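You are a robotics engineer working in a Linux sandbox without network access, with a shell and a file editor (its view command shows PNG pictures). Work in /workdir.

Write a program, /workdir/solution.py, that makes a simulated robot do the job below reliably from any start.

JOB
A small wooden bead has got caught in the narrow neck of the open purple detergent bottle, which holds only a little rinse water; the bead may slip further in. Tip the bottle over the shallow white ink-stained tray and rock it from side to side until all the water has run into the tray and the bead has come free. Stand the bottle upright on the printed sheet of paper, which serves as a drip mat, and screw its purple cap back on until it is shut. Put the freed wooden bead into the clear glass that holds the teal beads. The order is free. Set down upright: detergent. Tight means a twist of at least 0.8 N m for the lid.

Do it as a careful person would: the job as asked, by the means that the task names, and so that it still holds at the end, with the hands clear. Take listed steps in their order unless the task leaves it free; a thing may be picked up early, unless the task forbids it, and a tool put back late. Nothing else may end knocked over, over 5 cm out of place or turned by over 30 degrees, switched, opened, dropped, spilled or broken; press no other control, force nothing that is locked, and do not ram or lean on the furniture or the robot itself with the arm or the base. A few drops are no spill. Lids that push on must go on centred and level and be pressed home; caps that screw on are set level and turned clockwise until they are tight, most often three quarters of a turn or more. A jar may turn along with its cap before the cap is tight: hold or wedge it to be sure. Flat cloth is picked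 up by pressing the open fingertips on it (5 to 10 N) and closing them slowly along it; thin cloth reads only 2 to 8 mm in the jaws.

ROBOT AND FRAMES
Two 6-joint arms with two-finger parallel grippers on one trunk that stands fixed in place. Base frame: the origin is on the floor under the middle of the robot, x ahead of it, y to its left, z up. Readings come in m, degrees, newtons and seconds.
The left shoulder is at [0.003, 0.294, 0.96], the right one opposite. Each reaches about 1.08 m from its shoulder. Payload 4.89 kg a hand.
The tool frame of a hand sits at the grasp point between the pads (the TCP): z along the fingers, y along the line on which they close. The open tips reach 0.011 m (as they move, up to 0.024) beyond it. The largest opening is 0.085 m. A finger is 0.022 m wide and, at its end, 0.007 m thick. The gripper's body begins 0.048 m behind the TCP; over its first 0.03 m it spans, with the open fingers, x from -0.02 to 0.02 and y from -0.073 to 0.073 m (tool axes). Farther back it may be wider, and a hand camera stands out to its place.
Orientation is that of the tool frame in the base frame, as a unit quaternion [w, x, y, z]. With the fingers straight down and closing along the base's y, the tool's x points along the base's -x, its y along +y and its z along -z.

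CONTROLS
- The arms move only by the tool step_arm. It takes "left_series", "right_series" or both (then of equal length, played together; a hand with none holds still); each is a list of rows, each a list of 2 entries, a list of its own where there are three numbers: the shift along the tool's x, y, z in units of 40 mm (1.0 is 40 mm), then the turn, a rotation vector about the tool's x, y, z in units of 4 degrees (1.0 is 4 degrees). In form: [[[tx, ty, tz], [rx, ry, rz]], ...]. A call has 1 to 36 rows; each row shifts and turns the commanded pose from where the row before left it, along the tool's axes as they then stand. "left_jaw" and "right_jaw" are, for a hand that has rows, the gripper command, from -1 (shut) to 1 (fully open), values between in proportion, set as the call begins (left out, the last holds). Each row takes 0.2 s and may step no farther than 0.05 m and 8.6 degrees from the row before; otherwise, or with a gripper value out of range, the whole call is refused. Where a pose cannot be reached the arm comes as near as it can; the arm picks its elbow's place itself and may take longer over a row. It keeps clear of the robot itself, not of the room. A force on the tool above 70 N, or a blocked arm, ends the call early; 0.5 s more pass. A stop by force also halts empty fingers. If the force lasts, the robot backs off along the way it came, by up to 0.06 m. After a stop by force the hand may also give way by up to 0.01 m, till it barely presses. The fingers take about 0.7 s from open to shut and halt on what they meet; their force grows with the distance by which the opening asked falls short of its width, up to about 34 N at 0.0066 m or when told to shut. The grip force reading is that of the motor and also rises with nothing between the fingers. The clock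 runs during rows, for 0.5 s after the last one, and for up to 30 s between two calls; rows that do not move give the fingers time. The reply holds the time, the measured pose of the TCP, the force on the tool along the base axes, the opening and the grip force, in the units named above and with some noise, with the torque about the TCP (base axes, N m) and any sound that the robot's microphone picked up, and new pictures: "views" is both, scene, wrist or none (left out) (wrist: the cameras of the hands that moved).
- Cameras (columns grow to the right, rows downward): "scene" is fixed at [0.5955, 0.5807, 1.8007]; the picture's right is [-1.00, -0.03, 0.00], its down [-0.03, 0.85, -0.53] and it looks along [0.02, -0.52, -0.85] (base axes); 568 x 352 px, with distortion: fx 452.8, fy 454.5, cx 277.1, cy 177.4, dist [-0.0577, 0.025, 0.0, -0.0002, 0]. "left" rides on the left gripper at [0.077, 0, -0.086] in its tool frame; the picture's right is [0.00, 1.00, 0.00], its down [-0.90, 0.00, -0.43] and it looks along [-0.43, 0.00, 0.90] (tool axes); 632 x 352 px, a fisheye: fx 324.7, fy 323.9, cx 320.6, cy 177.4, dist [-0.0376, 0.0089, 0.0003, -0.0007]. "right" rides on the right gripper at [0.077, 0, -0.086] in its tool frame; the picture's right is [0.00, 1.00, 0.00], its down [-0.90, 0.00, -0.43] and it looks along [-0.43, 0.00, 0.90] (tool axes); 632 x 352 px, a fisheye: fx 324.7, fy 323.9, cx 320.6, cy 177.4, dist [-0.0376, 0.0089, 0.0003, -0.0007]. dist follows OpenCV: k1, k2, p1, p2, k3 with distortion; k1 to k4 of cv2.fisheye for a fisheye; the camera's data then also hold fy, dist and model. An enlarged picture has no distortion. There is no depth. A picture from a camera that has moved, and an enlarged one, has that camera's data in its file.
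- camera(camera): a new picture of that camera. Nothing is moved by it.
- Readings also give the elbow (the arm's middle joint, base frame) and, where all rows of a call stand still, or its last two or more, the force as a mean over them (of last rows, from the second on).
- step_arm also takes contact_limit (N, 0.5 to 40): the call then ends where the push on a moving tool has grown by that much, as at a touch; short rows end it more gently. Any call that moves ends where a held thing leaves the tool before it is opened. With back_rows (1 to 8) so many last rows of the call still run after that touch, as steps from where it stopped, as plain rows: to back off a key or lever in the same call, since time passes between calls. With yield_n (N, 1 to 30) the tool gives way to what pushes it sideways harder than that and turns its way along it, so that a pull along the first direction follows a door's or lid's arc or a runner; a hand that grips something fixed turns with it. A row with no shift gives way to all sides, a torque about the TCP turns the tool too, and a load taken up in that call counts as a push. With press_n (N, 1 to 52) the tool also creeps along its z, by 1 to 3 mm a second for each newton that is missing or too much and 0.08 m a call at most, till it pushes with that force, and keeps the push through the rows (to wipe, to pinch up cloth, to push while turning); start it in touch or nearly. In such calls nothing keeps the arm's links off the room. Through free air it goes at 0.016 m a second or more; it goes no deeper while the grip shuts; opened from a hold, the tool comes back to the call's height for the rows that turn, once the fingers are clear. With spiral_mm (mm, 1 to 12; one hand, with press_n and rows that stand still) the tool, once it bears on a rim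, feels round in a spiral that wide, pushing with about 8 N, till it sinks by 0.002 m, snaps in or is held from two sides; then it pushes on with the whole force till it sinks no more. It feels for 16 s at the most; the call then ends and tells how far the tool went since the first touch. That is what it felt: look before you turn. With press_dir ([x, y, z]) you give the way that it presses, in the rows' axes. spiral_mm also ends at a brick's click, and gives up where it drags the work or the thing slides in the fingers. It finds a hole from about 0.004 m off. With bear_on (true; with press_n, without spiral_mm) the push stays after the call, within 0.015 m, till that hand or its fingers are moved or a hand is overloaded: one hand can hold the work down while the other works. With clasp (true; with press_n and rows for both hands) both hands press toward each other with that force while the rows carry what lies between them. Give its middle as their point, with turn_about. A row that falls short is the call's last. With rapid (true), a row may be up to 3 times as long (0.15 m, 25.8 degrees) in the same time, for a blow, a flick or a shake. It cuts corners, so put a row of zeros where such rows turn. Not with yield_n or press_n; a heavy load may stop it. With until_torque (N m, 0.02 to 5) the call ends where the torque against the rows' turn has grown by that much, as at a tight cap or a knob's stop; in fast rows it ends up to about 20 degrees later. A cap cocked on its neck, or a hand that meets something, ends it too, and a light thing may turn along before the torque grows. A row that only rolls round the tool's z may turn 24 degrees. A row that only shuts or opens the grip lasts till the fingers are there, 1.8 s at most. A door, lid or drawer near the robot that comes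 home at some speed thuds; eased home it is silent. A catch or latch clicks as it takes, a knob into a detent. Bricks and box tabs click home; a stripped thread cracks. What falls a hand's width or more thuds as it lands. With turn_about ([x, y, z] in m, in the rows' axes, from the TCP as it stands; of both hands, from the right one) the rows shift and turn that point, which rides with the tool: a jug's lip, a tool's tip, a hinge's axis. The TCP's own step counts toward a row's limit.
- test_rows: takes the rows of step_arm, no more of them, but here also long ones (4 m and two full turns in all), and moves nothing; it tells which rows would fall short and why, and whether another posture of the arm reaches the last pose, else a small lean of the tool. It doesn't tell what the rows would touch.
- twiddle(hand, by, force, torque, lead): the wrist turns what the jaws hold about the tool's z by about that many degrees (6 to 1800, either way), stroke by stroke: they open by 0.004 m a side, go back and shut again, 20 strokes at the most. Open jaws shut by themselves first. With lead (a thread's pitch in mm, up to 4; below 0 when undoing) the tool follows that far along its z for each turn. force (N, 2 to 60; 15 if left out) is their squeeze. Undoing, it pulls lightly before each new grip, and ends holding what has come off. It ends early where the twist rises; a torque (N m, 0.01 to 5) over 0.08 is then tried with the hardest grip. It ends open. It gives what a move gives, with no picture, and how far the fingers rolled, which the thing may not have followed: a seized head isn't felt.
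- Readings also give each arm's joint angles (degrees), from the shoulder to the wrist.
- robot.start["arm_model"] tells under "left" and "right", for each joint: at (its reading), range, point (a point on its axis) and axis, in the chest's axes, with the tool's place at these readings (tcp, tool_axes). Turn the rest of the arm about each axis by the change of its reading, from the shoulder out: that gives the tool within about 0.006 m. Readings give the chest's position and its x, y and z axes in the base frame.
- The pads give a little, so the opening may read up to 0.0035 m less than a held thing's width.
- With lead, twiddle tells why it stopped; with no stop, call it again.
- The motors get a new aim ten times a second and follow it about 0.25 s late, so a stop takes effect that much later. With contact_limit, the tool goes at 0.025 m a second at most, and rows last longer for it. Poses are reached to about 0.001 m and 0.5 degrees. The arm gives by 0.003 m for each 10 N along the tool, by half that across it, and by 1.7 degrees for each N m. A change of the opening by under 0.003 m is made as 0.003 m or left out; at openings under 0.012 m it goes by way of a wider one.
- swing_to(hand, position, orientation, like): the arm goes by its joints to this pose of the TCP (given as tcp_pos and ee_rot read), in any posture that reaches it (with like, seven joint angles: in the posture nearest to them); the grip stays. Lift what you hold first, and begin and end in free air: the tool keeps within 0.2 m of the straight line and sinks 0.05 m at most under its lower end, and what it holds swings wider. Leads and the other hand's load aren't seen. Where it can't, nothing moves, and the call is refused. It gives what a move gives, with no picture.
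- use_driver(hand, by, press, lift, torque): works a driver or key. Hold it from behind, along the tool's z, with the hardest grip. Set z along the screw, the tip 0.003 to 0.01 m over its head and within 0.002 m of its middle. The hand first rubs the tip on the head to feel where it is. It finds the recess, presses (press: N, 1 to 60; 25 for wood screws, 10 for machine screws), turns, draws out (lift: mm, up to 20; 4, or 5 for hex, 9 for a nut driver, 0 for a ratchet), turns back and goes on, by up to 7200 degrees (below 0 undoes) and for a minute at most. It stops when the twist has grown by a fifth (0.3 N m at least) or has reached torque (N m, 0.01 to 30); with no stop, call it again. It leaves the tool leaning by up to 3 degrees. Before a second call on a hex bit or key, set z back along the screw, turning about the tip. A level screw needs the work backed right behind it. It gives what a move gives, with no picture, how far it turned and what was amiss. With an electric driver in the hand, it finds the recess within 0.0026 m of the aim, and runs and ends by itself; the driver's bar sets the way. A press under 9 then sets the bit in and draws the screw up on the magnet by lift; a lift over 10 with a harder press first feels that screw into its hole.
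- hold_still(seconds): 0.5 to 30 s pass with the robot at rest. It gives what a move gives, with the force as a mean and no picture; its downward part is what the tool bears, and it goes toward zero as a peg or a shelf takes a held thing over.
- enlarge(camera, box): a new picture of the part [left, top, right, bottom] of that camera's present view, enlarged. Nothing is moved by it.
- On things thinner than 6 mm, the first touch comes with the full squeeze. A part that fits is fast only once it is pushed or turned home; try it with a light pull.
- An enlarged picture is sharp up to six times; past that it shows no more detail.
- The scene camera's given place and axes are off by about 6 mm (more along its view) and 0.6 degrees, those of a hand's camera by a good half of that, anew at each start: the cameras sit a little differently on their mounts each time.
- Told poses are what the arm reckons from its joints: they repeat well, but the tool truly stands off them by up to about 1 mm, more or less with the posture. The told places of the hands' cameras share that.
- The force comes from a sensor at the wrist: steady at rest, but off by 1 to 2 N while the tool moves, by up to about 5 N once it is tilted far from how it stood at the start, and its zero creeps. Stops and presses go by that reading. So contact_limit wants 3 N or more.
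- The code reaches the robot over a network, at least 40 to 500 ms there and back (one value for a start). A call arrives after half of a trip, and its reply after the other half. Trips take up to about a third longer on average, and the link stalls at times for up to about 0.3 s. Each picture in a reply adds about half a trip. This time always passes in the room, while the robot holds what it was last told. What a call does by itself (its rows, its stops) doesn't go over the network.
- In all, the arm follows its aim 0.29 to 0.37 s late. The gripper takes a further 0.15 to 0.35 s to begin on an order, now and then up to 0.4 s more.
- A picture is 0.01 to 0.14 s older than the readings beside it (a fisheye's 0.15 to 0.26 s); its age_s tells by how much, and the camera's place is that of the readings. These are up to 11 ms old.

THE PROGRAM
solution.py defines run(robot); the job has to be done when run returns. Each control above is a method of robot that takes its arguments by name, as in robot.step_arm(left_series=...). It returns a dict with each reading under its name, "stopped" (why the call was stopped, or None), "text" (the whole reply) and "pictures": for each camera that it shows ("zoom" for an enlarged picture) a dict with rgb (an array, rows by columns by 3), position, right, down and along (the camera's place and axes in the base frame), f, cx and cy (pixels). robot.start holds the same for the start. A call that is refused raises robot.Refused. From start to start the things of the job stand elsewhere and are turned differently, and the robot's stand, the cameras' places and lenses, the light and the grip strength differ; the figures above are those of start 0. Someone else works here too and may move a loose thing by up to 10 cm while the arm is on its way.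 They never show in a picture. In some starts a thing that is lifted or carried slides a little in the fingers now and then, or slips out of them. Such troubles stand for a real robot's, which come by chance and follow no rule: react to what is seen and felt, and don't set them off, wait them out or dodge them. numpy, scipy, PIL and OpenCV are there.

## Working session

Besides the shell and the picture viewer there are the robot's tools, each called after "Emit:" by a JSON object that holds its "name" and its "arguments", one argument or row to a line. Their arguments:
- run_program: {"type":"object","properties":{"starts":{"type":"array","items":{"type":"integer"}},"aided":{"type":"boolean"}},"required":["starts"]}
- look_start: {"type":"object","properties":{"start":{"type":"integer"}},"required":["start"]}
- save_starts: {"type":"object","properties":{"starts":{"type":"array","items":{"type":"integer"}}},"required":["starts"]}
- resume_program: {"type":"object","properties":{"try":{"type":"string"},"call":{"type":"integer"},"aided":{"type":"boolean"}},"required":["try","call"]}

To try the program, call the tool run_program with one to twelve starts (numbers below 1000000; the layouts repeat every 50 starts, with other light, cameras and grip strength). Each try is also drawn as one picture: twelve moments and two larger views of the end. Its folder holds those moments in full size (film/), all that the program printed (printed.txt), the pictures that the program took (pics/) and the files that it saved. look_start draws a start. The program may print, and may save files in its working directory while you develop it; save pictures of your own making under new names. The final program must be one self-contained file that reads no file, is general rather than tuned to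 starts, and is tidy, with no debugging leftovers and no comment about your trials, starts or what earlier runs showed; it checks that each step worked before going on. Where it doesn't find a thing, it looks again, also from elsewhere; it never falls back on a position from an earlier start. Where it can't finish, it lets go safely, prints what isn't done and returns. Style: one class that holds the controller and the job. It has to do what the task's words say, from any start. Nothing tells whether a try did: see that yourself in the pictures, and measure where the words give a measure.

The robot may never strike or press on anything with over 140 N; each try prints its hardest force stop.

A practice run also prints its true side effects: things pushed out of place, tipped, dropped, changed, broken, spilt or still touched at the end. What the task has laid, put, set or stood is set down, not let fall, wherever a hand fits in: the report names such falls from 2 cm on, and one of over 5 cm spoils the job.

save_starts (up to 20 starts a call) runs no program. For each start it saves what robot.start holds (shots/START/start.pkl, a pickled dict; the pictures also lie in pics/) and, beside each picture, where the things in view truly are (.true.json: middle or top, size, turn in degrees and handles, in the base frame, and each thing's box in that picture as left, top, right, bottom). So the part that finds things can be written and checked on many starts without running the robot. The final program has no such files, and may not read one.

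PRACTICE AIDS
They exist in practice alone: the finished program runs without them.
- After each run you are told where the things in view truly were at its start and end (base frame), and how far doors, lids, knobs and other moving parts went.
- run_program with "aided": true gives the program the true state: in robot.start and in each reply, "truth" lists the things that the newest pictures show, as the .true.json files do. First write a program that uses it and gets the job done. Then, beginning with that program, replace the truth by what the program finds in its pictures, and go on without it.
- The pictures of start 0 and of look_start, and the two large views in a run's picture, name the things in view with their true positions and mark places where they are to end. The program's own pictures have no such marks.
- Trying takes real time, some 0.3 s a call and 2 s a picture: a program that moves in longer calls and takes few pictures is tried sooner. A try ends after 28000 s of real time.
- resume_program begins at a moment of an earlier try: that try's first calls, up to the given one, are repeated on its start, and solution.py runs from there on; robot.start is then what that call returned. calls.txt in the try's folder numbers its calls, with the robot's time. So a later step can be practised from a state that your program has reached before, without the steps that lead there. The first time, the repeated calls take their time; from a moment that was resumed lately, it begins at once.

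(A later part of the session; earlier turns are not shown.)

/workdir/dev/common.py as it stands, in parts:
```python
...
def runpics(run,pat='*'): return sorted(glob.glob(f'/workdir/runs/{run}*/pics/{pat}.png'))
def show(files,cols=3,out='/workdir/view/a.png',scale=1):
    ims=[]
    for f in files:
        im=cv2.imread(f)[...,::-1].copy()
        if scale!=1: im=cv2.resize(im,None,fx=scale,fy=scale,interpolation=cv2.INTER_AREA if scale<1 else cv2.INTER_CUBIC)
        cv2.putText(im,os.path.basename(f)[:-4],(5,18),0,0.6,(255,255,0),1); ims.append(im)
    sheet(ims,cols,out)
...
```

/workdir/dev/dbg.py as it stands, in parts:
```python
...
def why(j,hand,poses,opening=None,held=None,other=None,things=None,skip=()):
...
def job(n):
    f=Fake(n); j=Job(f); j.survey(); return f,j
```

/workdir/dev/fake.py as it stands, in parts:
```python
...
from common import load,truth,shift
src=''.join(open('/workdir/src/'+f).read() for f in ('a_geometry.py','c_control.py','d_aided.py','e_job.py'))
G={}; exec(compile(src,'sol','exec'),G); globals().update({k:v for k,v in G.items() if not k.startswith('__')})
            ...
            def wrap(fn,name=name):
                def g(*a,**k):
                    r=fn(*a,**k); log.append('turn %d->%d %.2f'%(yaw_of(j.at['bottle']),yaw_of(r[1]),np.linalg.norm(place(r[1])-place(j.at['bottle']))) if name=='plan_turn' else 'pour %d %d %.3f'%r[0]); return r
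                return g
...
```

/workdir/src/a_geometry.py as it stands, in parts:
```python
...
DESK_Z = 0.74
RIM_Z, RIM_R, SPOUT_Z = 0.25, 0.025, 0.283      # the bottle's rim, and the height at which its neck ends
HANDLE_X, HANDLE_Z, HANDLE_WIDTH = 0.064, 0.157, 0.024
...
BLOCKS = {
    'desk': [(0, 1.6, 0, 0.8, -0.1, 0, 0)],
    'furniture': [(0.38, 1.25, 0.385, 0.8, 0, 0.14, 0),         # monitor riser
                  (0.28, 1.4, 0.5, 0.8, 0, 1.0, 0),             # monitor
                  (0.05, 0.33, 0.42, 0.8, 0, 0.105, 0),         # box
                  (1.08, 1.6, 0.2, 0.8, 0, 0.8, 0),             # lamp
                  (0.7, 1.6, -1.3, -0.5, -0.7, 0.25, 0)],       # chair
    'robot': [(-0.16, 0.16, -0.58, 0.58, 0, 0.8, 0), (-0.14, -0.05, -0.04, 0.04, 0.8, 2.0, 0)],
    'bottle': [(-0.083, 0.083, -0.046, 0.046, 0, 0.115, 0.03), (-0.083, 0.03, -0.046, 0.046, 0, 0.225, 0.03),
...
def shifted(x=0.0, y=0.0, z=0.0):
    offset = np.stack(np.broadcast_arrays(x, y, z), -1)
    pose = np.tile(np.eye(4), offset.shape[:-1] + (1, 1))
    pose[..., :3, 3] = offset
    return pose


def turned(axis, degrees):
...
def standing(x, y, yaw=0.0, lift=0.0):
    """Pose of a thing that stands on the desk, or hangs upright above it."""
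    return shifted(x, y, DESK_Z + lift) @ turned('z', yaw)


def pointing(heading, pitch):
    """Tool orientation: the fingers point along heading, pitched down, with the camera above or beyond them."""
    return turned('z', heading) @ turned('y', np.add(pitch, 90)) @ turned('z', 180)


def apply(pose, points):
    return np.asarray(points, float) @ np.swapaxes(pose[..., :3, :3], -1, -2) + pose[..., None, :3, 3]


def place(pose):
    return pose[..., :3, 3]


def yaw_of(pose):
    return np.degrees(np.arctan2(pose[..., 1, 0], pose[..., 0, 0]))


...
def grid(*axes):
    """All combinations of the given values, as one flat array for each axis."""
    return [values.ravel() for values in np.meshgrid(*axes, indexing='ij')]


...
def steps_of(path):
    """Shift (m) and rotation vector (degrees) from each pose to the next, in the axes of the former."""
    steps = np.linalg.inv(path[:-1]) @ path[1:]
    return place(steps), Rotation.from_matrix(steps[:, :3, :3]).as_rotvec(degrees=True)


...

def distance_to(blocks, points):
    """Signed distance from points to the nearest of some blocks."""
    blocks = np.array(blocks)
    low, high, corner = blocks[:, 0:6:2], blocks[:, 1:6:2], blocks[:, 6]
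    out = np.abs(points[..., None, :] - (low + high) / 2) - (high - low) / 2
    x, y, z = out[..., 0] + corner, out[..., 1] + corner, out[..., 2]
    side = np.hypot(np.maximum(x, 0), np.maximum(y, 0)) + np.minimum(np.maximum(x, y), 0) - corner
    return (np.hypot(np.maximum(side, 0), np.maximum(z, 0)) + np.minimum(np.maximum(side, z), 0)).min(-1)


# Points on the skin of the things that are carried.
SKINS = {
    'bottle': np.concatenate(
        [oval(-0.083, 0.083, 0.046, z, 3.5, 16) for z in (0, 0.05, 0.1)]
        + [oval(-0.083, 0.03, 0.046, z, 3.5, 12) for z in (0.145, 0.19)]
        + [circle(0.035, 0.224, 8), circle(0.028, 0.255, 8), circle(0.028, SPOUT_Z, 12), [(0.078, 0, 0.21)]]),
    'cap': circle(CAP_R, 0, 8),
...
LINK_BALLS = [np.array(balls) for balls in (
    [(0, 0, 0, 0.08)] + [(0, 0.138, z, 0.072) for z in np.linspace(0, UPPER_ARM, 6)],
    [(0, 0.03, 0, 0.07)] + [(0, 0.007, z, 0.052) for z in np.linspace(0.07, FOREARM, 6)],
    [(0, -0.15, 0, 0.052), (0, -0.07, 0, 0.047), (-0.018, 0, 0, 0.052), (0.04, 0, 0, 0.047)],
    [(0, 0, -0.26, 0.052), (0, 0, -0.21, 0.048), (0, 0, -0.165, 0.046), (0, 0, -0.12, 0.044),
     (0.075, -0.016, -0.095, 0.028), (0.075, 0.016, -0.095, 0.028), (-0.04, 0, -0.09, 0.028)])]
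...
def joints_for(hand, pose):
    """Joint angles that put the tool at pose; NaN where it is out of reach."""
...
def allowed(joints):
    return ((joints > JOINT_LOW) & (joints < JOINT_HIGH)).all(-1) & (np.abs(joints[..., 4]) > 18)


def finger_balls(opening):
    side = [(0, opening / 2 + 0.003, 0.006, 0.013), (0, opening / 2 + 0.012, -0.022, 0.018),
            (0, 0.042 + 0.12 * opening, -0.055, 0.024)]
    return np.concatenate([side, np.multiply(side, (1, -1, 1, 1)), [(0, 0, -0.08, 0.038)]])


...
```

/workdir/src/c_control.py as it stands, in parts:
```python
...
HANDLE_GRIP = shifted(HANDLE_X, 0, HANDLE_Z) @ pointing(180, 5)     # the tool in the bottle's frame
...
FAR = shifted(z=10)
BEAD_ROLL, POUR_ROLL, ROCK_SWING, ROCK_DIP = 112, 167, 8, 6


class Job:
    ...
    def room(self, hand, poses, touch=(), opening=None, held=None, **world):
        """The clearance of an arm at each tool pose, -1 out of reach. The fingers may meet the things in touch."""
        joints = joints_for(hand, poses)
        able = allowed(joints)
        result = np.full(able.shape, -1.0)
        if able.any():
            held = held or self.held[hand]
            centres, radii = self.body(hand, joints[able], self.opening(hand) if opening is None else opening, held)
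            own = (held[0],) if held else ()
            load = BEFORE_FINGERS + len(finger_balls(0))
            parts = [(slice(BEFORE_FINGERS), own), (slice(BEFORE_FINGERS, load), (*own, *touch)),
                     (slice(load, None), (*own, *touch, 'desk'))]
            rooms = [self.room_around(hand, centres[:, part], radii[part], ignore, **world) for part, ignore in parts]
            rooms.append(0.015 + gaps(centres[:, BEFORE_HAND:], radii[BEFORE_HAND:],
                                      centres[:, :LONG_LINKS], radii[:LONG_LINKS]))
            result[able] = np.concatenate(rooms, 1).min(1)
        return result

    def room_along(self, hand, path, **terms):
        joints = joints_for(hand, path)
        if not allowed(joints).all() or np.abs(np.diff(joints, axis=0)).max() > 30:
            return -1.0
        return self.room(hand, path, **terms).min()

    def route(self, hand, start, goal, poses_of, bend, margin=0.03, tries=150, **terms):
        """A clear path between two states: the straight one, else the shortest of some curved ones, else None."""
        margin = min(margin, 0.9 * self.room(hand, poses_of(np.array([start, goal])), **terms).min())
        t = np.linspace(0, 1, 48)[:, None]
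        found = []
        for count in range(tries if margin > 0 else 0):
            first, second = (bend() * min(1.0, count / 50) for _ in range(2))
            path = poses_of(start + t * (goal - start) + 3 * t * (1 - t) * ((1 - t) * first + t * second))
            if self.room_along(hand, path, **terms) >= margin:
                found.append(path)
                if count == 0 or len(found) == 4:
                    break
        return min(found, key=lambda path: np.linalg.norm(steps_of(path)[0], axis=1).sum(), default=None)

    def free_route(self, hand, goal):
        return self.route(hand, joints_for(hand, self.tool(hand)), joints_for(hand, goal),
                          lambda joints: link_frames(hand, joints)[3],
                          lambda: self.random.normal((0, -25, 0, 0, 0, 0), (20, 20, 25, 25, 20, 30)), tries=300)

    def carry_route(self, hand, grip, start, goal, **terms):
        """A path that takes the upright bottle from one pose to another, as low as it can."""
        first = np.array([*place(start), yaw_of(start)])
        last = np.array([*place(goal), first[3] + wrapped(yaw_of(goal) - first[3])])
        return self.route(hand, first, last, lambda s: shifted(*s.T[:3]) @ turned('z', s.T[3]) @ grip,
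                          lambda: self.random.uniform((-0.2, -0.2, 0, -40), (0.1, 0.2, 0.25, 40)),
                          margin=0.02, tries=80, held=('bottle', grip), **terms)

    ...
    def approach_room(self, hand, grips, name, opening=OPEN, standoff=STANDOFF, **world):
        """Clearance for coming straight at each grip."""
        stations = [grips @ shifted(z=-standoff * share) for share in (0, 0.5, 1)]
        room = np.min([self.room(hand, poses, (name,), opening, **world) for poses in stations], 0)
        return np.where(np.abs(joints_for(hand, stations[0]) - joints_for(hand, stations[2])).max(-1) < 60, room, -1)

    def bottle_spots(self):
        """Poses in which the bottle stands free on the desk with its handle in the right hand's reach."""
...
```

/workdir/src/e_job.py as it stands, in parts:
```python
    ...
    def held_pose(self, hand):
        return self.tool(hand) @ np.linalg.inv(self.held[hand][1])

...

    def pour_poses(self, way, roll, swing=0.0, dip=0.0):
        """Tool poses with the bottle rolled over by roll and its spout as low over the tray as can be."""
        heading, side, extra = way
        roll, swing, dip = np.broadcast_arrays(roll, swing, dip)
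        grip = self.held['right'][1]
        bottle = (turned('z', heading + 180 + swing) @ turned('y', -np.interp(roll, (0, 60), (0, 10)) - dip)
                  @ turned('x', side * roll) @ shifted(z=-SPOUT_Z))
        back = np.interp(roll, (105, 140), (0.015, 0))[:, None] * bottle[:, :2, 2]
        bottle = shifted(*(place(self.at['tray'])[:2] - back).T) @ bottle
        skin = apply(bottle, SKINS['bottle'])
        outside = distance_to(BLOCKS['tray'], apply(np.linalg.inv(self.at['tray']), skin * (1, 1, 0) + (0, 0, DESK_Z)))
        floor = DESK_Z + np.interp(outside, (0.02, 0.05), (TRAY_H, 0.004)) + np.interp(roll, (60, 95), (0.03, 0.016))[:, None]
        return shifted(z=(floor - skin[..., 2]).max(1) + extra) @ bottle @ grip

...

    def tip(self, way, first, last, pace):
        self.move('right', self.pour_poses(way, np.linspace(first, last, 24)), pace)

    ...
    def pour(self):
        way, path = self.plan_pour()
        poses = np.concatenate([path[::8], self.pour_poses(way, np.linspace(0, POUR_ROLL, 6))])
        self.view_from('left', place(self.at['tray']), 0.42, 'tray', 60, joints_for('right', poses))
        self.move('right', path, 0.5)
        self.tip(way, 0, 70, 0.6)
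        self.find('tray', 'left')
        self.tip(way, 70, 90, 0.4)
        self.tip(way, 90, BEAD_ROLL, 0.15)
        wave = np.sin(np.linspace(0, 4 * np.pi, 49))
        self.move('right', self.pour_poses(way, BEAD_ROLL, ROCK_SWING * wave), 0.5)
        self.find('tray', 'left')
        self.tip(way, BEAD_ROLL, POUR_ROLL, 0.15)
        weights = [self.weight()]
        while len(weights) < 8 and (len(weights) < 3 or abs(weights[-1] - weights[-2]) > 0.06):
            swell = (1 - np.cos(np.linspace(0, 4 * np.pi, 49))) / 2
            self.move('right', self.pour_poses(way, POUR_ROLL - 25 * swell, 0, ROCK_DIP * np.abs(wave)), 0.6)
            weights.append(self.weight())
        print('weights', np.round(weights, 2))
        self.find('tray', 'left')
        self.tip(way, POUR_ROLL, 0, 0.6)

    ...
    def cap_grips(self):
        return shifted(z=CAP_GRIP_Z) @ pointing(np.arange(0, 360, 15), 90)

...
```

```bash
cd /workdir/src; python3 - <<'E'
s=open('a_geometry.py').read()
a=s.index("    'furniture': ["); b=s.index("    'robot': [")
s=s[:a]+"""    'furniture': [(0.395, 1.25, 0.397, 0.8, 0, 0.14, 0),        # monitor riser
                  (0.58, 1.25, 0.435, 0.8, 0, 0.16, 0),         # monitor foot
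                  (0.305, 1.4, 0.513, 0.8, 0, 1.0, 0),          # monitor
                  (0.08, 0.295, 0.455, 0.8, 0, 0.1, 0),         # box
                  (1.08, 1.6, 0.2, 0.8, 0, 0.8, 0),             # lamp
                  (0.7, 1.6, -1.3, -0.5, -0.7, 0.25, 0)],       # chair
"""+s[b:]
a=s.index("def distance_to"); b=s.index("# Points on the skin")
s=s[:a]+'''def beside(blocks, points):
    """Signed level distance from each point to each block."""
    x0, x1, y0, y1, _, _, corner = np.transpose(blocks)
    x = np.abs(points[..., 0, None] - (x0 + x1) / 2) - (x1 - x0) / 2 + corner
    y = np.abs(points[..., 1, None] - (y0 + y1) / 2) - (y1 - y0) / 2 + corner
    return np.hypot(np.maximum(x, 0), np.maximum(y, 0)) + np.minimum(np.maximum(x, y), 0) - corner


def distance_to(blocks, points):
    """Signed distance from each point to the nearest of some blocks."""
    z0, z1 = np.transpose(blocks)[4:6]
    side, z = beside(blocks, points), np.abs(points[..., 2, None] - (z0 + z1) / 2) - (z1 - z0) / 2
    return (np.hypot(np.maximum(side, 0), np.maximum(z, 0)) + np.minimum(np.maximum(side, z), 0)).min(-1)


def lift_over(blocks, centres, radii):
    """How far each ball has to rise to lie on top of the blocks below it."""
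    square = radii[:, None] ** 2 - np.maximum(beside(blocks, centres), 0) ** 2
    lift = np.transpose(blocks)[5] + np.sqrt(np.maximum(square, 0)) - centres[..., 2, None]
    return np.where(square > 0, lift, -np.inf).max(-1)


'''+s[b:]
open('a_geometry.py','w').write(s)

s=open('c_control.py').read()
a=s.index("    def room_along"); b=s.index("    def free_route")
s=s[:a]+'''    def room_along(self, hand, path, **terms):
        joints = joints_for(hand, path)
        if not allowed(joints).all() or np.abs(np.diff(joints, axis=0)).max() > 30:
            return np.full(len(path), -1.0)
        return self.room(hand, path, **terms)

    def route(self, hand, start, goal, poses_of, bend, margin=0.03, tries=150, **terms):
        """A clear path between two states: the straight one, else the shortest of some curved ones, else None."""
        ends = self.room(hand, poses_of(np.array([start, goal])), **terms) - 0.003
        t = np.linspace(0, 1, 48)[:, None]
        needed = np.minimum(margin, np.minimum(ends[0] + 0.2 * t ** 2, ends[1] + 0.2 * (1 - t) ** 2))[:, 0]
        found = []
        for count in range(tries if ends[0] > -0.03 and ends[1] > 0 else 0):
            first, second = (bend() * min(1.0, count / 40) for _ in range(2))
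            path = poses_of(start + t * (goal - start) + 3 * t * (1 - t) * ((1 - t) * first + t * second))
            if (self.room_along(hand, path, **terms) >= needed).all():
                found.append(path)
                if count == 0 or len(found) == 4:
                    break
        return min(found, key=lambda path: np.linalg.norm(steps_of(path)[0], axis=1).sum(), default=None)

'''+s[b:]
s=s.replace("BEAD_ROLL, POUR_ROLL, ROCK_SWING, ROCK_DIP = 112, 167, 8, 6\n","BEAD_ROLL, POUR_ROLL, ROCK_SWING = 112, 167, 8\nROLLS = np.linspace(0, POUR_ROLL, 31)\n")
open('c_control.py','w').write(s)

s=open('e_job.py').read()
a=s.index("    def pour_poses"); b=s.index("    def tip(")
s=s[:a]+'''    def pour_poses(self, way, roll, swing=0.0):
        """Tool poses with the bottle rolled over by roll, swung about its spout, and the spout over the tray."""
        heading, side, pitch, heights = way
        roll, swing = np.broadcast_arrays(roll, swing)
        bottle = (turned('z', heading + 180 + swing) @ turned('y', -np.interp(roll, (0, 70, 115, 155), (0, pitch, pitch, 10)))
                  @ turned('x', side * roll) @ shifted(z=-SPOUT_Z))
        spout = place(self.at['tray'])[:2] - np.interp(roll, (105, 140), (0.015, 0))[:, None] * bottle[:, :2, 2]
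        return shifted(*spout.T, DESK_Z + np.interp(roll, ROLLS, heights)) @ bottle @ self.held['right'][1]

    def lowest_way(self, heading, side, pitch):
        """Adds to a way of pouring the least height of the spout at each roll."""
        skin = apply(np.linalg.inv(self.held['right'][1]), SKINS['bottle'])
        balls = np.concatenate([LINK_BALLS[3], finger_balls(HANDLE_WIDTH), np.pad(skin, ((0, 0), (0, 1)))])
        heights = np.zeros(len(ROLLS))
        for swing in (0, -ROCK_SWING, ROCK_SWING):
            rocked = swing * (ROLLS > BEAD_ROLL - 6)
            centres = apply(self.pour_poses((heading, side, pitch, 0 * ROLLS), ROLLS, rocked), balls[:, :3])
            for name in ('desk', 'furniture', 'tray', 'glass', 'cap'):
                margin = 0.016 if name in ('desk', 'tray') else 0.02
                lift = lift_over(BLOCKS[name], apply(np.linalg.inv(self.at[name]), centres), balls[:, 3] + margin)
                heights = np.maximum(heights, lift.max(1))
        for index in range(len(ROLLS) - 2, -1, -1):
            heights[index] = max(heights[index], heights[index + 1] - 0.012)
        for index in range(1, len(ROLLS)):
            heights[index] = max(heights[index], heights[index - 1] - 0.03)
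        return heading, side, pitch, heights + np.interp(ROLLS, (50, 90), (0.02, 0))

    def plan_pour(self):
        """The way to pour (heading of the tool, side to roll to, pitch, heights), and the path that leads there."""
        options = []
        for heading, side, pitch in zip(*grid(np.arange(-30, 120, 10), (-1, 1), (3, 12, 25, 40))):
            if not allowed(joints_for('right', self.pour_poses((heading, side, pitch, 0 * ROLLS + 0.08), ROLLS[15:]))).all():
                continue
            way = self.lowest_way(heading, side, pitch)
            rocked = self.pour_poses(way, *grid((BEAD_ROLL, POUR_ROLL - 10), (-ROCK_SWING, ROCK_SWING)))
            room = min(self.room_along('right', self.pour_poses(way, ROLLS), other=()).min(),
                       self.room('right', rocked, other=()).min())
            if room > 0.012:
                lengthwise = abs(np.sin(np.radians(heading - yaw_of(self.at['tray']))))
                options.append((np.interp((103, 103, 135, 150), ROLLS, way[3]).mean() - 0.008 * lengthwise, len(options), way))
        for _, _, way in sorted(options)[:12]:
            start = self.pour_poses(way, [0.0])[0] @ np.linalg.inv(self.held['right'][1])
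            path = self.carry_route('right', self.held['right'][1], self.held_pose('right'), start, other=())
            if path is not None:
                return way, path
        raise RuntimeError('no room to tip the bottle over the tray')

'''+s[b:]
s=s.replace("POUR_ROLL - 25 * swell, 0, ROCK_DIP * np.abs(wave))","POUR_ROLL - 25 * swell, ROCK_SWING * wave)")
open('e_job.py','w').write(s)
s=open('/workdir/dev/fake.py').read()
s=s.replace("'pour %d %d %.3f'%r[0]","'pour %d %d %d '%r[0][:3]+str(np.interp((103,135,160),ROLLS,r[0][3]).round(3))")
open('/workdir/dev/fake.py','w').write(s)
E
cd /workdir/dev; cat > t2.py <<'E'
from dbg import *
f,j=job(5); j.held['right']=('bottle',HANDLE_GRIP); del j.at['bottle']
spots,room=j.bottle_spots(); print(len(spots))
bend = joints_for('left', spots @ shifted(z=SPOUT_Z + 0.06) @ pointing(0, 90))[:, 2]
for spot in spots[bend>25][::20]:
    o=joints_for('right', spot @ HANDLE_GRIP)[None]
    P=spot @ shifted(z=RIM_Z) @ j.cap_grips(); P=P[allowed(joints_for('left',P))]
    print(place(spot).round(2),yaw_of(spot).round(),len(P),why(j,'left',P,other=o,things={'bottle':spot}), j.approach_room('left', j.at['cap'] @ j.cap_grips(), 'cap',things={'bottle': spot}, other=()).max())
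E
python3 t2.py
```

```text
220
[0.47 0.27 0.74] -150.0 23 [(0.002, 'bottle', 22, 25), (0.072, 'other', 6, 26)] 0.013000000000000024
```

```bash
cd /workdir/dev; cat > t2.py <<'E'
from dbg import *
f,j=job(5); j.held['right']=('bottle',HANDLE_GRIP); del j.at['bottle']
spots,room=j.bottle_spots(); print(len(spots))
bend = joints_for('left', spots @ shifted(z=SPOUT_Z + 0.06) @ pointing(0, 90))[:, 2]
print(np.unique(np.c_[place(spots)[:,:2].round(2),np.nan_to_num(bend).round()],axis=0).tolist())
for yaw in range(150,290,15):
    sp=standing(0.74,0.2,yaw); print(yaw,why(j,'right',(sp@HANDLE_GRIP)@shifted(z=np.array([0,-.09]))))
E
python3 t2.py
```

```text
220
[[0.47, 0.27, 108.0], [0.69, 0.32, 77.0], [0.75, 0.21, 59.0], [0.78, 0.18, 50.0], [0.81, -0.07, 0.0], [0.81, -0.02, 0.0], [0.81, 0.15, 38.0], [0.84, -0.1, 0.0], [0.84, -0.04, 0.0], [0.84, 0.01, 0.0], [0.84, 0.13, 19.0], [0.86, -0.13, 0.0], [0.86, -0.07, 0.0], [0.86, -0.02, 0.0], [0.86, 0.04, 0.0], [0.86, 0.1, 0.0], [0.89, -0.16, 0.0], [0.89, -0.1, 0.0], [0.89, -0.04, 0.0], [0.89, 0.01, 0.0], [0.89, 0.07, 0.0], [0.92, -0.19, 0.0], [0.92, -0.13, 0.0], [0.92, -0.07, 0.0], [0.92, -0.02, 0.0], [0.92, 0.04, 0.0], [0.95, -0.21, 0.0], [0.95, -0.16, 0.0], [0.95, -0.1, 0.0], [0.95, -0.04, 0.0], [0.95, 0.01, 0.0], [0.98, -0.24, 0.0], [0.98, -0.19, 0.0], [0.98, -0.13, 0.0], [0.98, -0.07, 0.0], [0.98, -0.02, 0.0], [1.01, -0.33, 0.0], [1.01, -0.27, 0.0], [1.01, -0.21, 0.0], [1.01, -0.16, 0.0], [1.01, -0.1, 0.0], [1.01, -0.04, 0.0], [1.03, -0.3, 0.0], [1.03, -0.24, 0.0], [1.03, -0.19, 0.0], [1.03, -0.13, 0.0], [1.03, -0.07, 0.0], [1.06, -0.27, 0.0], [1.06, -0.21, 0.0], [1.06, -0.16, 0.0], [1.06, -0.1, 0.0], [1.09, -0.24, 0.0], [1.09, -0.19, 0.0], [1.09, -0.13, 0.0], [1.12, -0.21, 0.0], [1.12, -0.16, 0.0], [1.15, -0.19, 0.0]]
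150 joints [  53.   nan   nan   nan -171.   35.]
165 joints [  51.   79.   15.   -9. -156.   11.]
180 [(-0.008, 'tray', 1, 33), (0.008, 'self')]
195 [(-0.008, 'tray', 1, 32), (0.049, 'furniture', 0, 87)]
210 [(-0.008, 'tray', 1, 32), (0.049, 'furniture', 0, 41)]
225 [(-0.008, 'tray', 1, 32), (0.049, 'furniture', 0, 40)]
240 [(-0.008, 'tray', 1, 46), (0.033, 'cap', 1, 33)]
255 [(0.024, 'tray', 1, 45), (0.026, 'cap', 1, 32)]
270 joints [ 15.  68.  38.  -3. -15. -19.]
285 joints [  14.   nan   nan   nan   -5. -103.]
```

```bash
cd /workdir/src; python3 - <<'E'
s=open('c_control.py').read()
s=s.replace("held = held or self.held[hand]","held = self.held[hand] if held is None else held")
s=s.replace("self.room(hand, poses, (name,), opening, **world) for poses in stations","self.room(hand, poses, (name, 'desk'), opening, (), **world) for poses in stations")
open('c_control.py','w').write(s)
E
cd /workdir/dev; (timeout 570 python3 fake.py 0 20 > /tmp/f1.txt & timeout 570 python3 fake.py 20 40 > /tmp/f2.txt; wait); cat /tmp/f1.txt /tmp/f2.txt
```

```text
0 ok cpu 4.5 simt 323 calls 89 ['turn 33->-165 0.26', 'pour 60 -1 12 [0.059 0.051 0.043]']
1 ok cpu 4.2 simt 308 calls 88 ['turn 161->-149 0.01', 'pour 10 1 3 [0.059 0.052 0.043]']
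2 ok cpu 4.8 simt 310 calls 89 ['turn -42->-165 0.03', 'pour 70 -1 12 [0.059 0.051 0.043]']
3 ok cpu 4.1 simt 334 calls 91 ['turn -26->-135 0.01', 'pour 70 -1 40 [0.074 0.053 0.043]']
4 ok cpu 4.1 simt 307 calls 89 ['turn 152->-165 0.03', 'pour 30 -1 3 [0.059 0.052 0.043]']
5 ok cpu 3.6 simt 260 calls 75 ['pour 40 -1 12 [0.059 0.051 0.043]']
6 ok cpu 4.5 simt 314 calls 88 ['turn 143->-165 0.06', 'pour 50 -1 3 [0.059 0.052 0.043]']
7 ok cpu 4.8 simt 323 calls 89 ['turn 45->180 0.06', 'pour 70 -1 12 [0.127 0.058 0.043]']
8 ok cpu 2.4 simt 285 calls 76 ['pour 60 -1 12 [0.067 0.051 0.043]']
9 ok cpu 4.0 simt 307 calls 87 ['turn 172->-165 0.02', 'pour 10 1 12 [0.059 0.051 0.043]']
10 ok cpu 3.5 simt 305 calls 87 ['turn -108->-135 0.06', 'pour 40 1 25 [0.063 0.053 0.043]']
11 ok cpu 3.6 simt 309 calls 87 ['turn 121->-165 0.03', 'pour 10 1 12 [0.059 0.051 0.043]']
12 ok cpu 4.1 simt 312 calls 89 ['turn 74->-165 0.01', 'pour 70 -1 25 [0.101 0.053 0.043]']
13 ok cpu 4.6 simt 323 calls 88 ['turn 33->-135 0.36', 'pour 0 1 12 [0.06  0.051 0.043]']
14 ok cpu 5.2 simt 319 calls 89 ['turn 153->-165 0.00', 'pour 40 1 12 [0.059 0.051 0.043]']
15 ok cpu 4.1 simt 330 calls 89 ['turn 49->180 0.02', 'pour 30 1 12 [0.059 0.051 0.043]']
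16 ok cpu 4.6 simt 311 calls 88 ['turn 110->-165 0.08', 'pour 50 1 12 [0.062 0.051 0.043]']
17 ok cpu 3.2 simt 283 calls 77 ['pour 10 1 12 [0.059 0.051 0.05 ]']
18 ok cpu 3.5 simt 285 calls 78 ['pour 60 1 12 [0.063 0.051 0.043]']
19 ok cpu 4.6 simt 341 calls 91 ['turn 26->-90 0.51', 'pour 30 1 12 [0.059 0.051 0.043]']
20 ok cpu 4.0 simt 302 calls 87 ['turn 87->-165 0.08', 'pour 30 -1 3 [0.059 0.052 0.043]']
21 ok cpu 5.0 simt 310 calls 87 ['turn -97->-165 0.04', 'pour 0 1 3 [0.061 0.053 0.081]']
22 ok cpu 3.8 simt 283 calls 78 ['pour 70 -1 12 [0.059 0.051 0.043]']
23 ok cpu 5.1 simt 323 calls 88 ['turn 49->-165 0.34', 'pour 20 1 12 [0.059 0.051 0.043]']
24 ok cpu 4.3 simt 317 calls 88 ['turn -58->-149 0.09', 'pour 0 1 12 [0.06  0.051 0.043]']
25 ok cpu 4.0 simt 314 calls 89 ['turn 26->-105 0.18', 'pour 90 -1 12 [0.059 0.051 0.043]']
26 ok cpu 3.9 simt 317 calls 89 ['turn -14->-149 0.01', 'pour 20 1 12 [0.059 0.051 0.047]']
27 ok cpu 3.2 simt 291 calls 85 ['turn -72->-149 0.06', 'pour 40 -1 12 [0.066 0.082 0.076]']
28 ok cpu 3.7 simt 278 calls 76 ['pour 80 -1 12 [0.059 0.051 0.043]']
29 ok cpu 4.1 simt 304 calls 87 ['turn -55->-149 0.10', 'pour 60 -1 12 [0.084 0.051 0.043]']
30 ok cpu 4.3 simt 321 calls 88 ['turn 149->-165 0.02', 'pour 80 -1 40 [0.074 0.053 0.043]']
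31 ok cpu 3.3 simt 301 calls 86 ['turn -92->-149 0.05', 'pour 10 1 3 [0.062 0.052 0.043]']
32 ok cpu 3.8 simt 310 calls 88 ['turn -90->-135 0.08', 'pour 60 -1 12 [0.059 0.051 0.043]']
33 ok cpu 4.9 simt 318 calls 88 ['turn 17->-120 0.27', 'pour 50 -1 12 [0.059 0.051 0.043]']
34 ok cpu 4.2 simt 278 calls 77 ['pour 40 -1 3 [0.06  0.052 0.043]']
35 ok cpu 4.8 simt 322 calls 88 ['turn -58->-135 0.03', 'pour 20 1 12 [0.059 0.058 0.063]']
36 ok cpu 3.2 simt 289 calls 77 ['pour 60 -1 12 [0.059 0.051 0.043]']
37 ok cpu 4.4 simt 309 calls 89 ['turn 23->-120 0.15', 'pour 80 -1 25 [0.101 0.054 0.043]']
38 ok cpu 3.4 simt 302 calls 88 ['turn 158->-165 0.02', 'pour 60 1 12 [0.061 0.051 0.043]']
39 ok cpu 5.7 simt 324 calls 89 ['turn 26->-149 0.30', 'pour 0 1 12 [0.059 0.051 0.073]']
```

```bash
cd /workdir/src; cat > aided.sh <<'E'
cd /workdir/src; cat a_geometry.py c_control.py d_aided.py e_job.py > ../solution.py
E
sh aided.sh
```

```text
(no output)
```

Emit:
{"name": "run_program", "arguments": {
  "starts": [0],
  "aided": true
}}

```text
start 0: the program ran to its end; ended at 365 s after 128 calls; force stops 0; side effects: none; picture: runs/015_start0/film.png
truly, at the start (base frame, m): laundry detergent middle [0.942, 0.075, 0.881], turned 33.0 degrees; mixing tray middle [0.811, 0.227, 0.748], turned -144.0 degrees; paper sheet middle [1.082, -0.283, 0.74], its own corners [[0.906, -0.293, 0.74], [1.047, -0.456, 0.74], [1.258, -0.273, 0.74], [1.116, -0.11, 0.74]], 100% lying open; wooden bead middle [0.933, 0.069, 0.99], turned -57.0 degrees; bead jar middle [0.484, 0.202, 0.786], turned 44.0 degrees
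truly, at the end (base frame, m): laundry detergent middle [1.084, -0.292, 0.882], turned -158.0 degrees; mixing tray middle [0.811, 0.227, 0.748], turned -144.0 degrees; paper sheet middle [1.082, -0.283, 0.74], its own corners [[0.906, -0.293, 0.74], [1.047, -0.456, 0.74], [1.258, -0.273, 0.74], [1.116, -0.11, 0.74]], 100% lying open; wooden bead middle [0.491, 0.189, 0.767], turned -111.0 degrees; bead jar middle [0.484, 0.202, 0.786], turned 44.0 degrees; cassette tape middle [0.368, 0.537, 0.765], turned -33.0 degrees
144.0, 0)}
  held bottle [-0.0097 -0.0003  0.0651] tilt 71 bead [0.777, 0.247, 0.887]
see tray ('left',) t 101 {'tray': ([0.811, 0.227, 0.748], -144.0, 0)}
  held bottle [-0.01   -0.0002  0.0648] tilt 112 bead [0.815, 0.218, 0.753]
weights [0.28 0.78 0.34 0.41 0.44]
see tray ('left',) t 172 {'tray': ([0.811, 0.227, 0.748], -144.0, 0)}
  held bottle [-0.0094 -0.0009  0.0649] tilt 163 bead [0.815, 0.218, 0.753]
see cap ('left',) t 214 {'cap': ([0.757, -0.092, 0.76], -45.0, 0)}
see cap ('left', 'right') t 216 {'cap': ([0.757, -0.092, 0.76], -45.0, 0)}
see bottle ('right', 'left') t 243 {'bottle': ([0.681, 0.338, 0.881], -120.0, 0)}
  held cap [ 0.0001 -0.0005  0.013 ] tilt 22 bead [0.815, 0.218, 0.753]
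  in hand bottle off [ 0.001   0.     -0.0005] yaw -120.0 -120 tilt 0
see bottle ('left',) t 257 {'bottle': ([0.682, 0.338, 0.881], -120.0, 0)}
  held cap [ 0.0002 -0.0005  0.0132] tilt 0 bead [0.815, 0.218, 0.753]
cap seat 0.24930024598484124 [-0.8, -0.4, 1.3] [1.2, 0.9, 1.8]
stroke 33 stopped in row 27 (left hand): the torque grew by the amount asked; the commanded pose is now the measured one -86.4 [-0.01, 0.33, -0.83] 0.2470002924509649
  step -87.3 -0.06 [-5.0, -0.2, 2.1]
  step -89.6 0.45 [-2.1, -1.8, 0.4]
  step -92.2 0.65 [-1.2, -3.0, -0.2]
  step -94.8 0.82 [1.2, -4.2, -0.5]
  step -98.0 0.96 [2.4, -6.7, 0.1]
  step -100.6 1.07 [3.2, -7.0, 0.7]
  step -103.1 1.14 [4.4, -7.4, 0.7]
see paper ('scene',) t 283 {'paper': ([1.082, -0.283, 0.74], None, None)}
  held bottle [-0.0104  0.0107  0.0619] tilt 0 bead [0.815, 0.218, 0.753]
see paper ('left', 'scene') t 287 {'paper': ([1.082, -0.283, 0.74], None, None)}
  held bottle [-0.0103  0.0107  0.062 ] tilt 0 bead [0.815, 0.218, 0.753]
see bottle ('right', 'left') t 317 {'bottle': ([1.084, -0.292, 0.882], -158.0, 0)}
see tray ('left',) t 326 {'tray': ([0.811, 0.227, 0.748], -144.0, 0)}
see bead ('left',) t 326 {'bead': ([0.815, 0.218, 0.753], -135.0, 65)}
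bead [0.815 0.218 0.753] wall 0.027580833171250367
see bead ('left',) t 331 {'bead': ([0.815, 0.218, 0.753], -135.0, 65)}
touch [0.8154 0.218  0.767 ]
bead width 0.0186
see glass ('left', 'scene') t 342 {'glass': ([0.484, 0.202, 0.786], 44.0, 0)}
  held bead [ 0.0001 -0.      0.019 ] tilt 65 bead [0.815, 0.218, 0.793]
see glass ('left',) t 347 {'glass': ([0.484, 0.202, 0.786], 44.0, 0)}
  held bead [-0.0003  0.0003  0.0193] tilt 65 bead [0.484, 0.203, 0.862]
in glass [0.4844 0.2016 0.812 ]
see bead ('left',) t 360 {'bead': ([0.491, 0.189, 0.767], -111.0, 43)}
```

View /workdir/runs/015_start0/film.png

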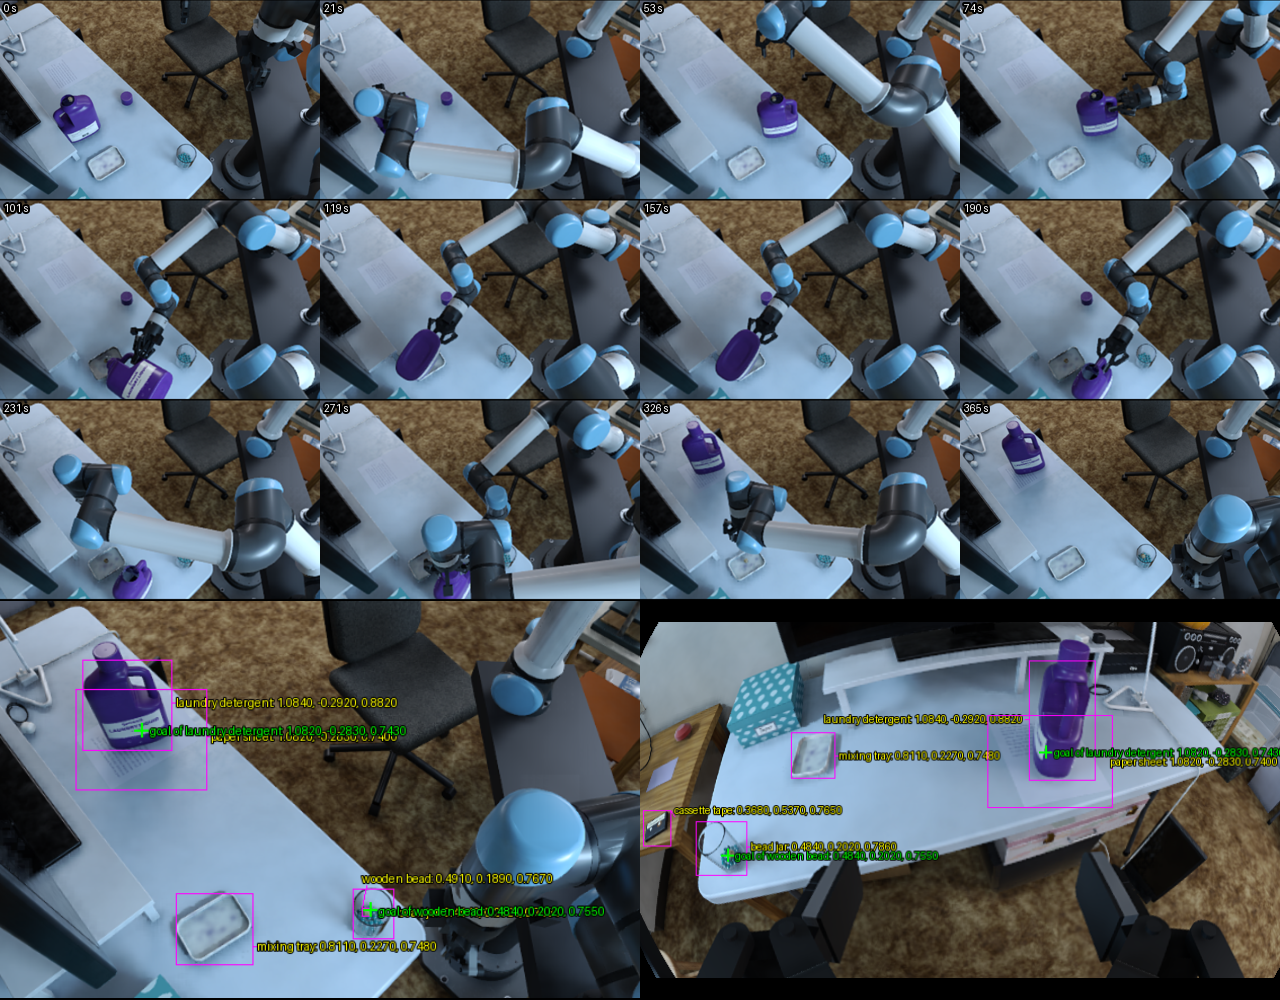

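```bash
cd /workdir/dev; head -12 ../runs/015_start0/printed.txt; ls ../runs/015_start0; python3 -c "
from common import *
f=[x for x in runpics('015') if '000_' not in x]; print(len(f)); show(f[:15],3,scale=0.95); show(f[15:],3,out='/workdir/view/b.png',scale=0.95)"
```

```text
see bottle ('left', 'right') t 16 {'bottle': ([0.942, 0.075, 0.881], 33.0, 0)}
see bottle ('right', 'left') t 57 {'bottle': ([0.685, 0.054, 0.881], -165.0, 0)}
see tray ('left',) t 84 {'tray': ([0.811, 0.227, 0.748], -144.0, 0)}
  held bottle [-0.0097 -0.0003  0.0651] tilt 71 bead [0.777, 0.247, 0.887]
see tray ('left',) t 101 {'tray': ([0.811, 0.227, 0.748], -144.0, 0)}
  held bottle [-0.01   -0.0002  0.0648] tilt 112 bead [0.815, 0.218, 0.753]
weights [0.28 0.78 0.34 0.41 0.44]
see tray ('left',) t 172 {'tray': ([0.811, 0.227, 0.748], -144.0, 0)}
  held bottle [-0.0094 -0.0009  0.0649] tilt 163 bead [0.815, 0.218, 0.753]
see cap ('left',) t 214 {'cap': ([0.757, -0.092, 0.76], -45.0, 0)}
see cap ('left', 'right') t 216 {'cap': ([0.757, -0.092, 0.76], -45.0, 0)}
see bottle ('right', 'left') t 243 {'bottle': ([0.681, 0.338, 0.881], -120.0, 0)}
calls.txt
film
film.png
pics
printed.txt
solution.py
27
```

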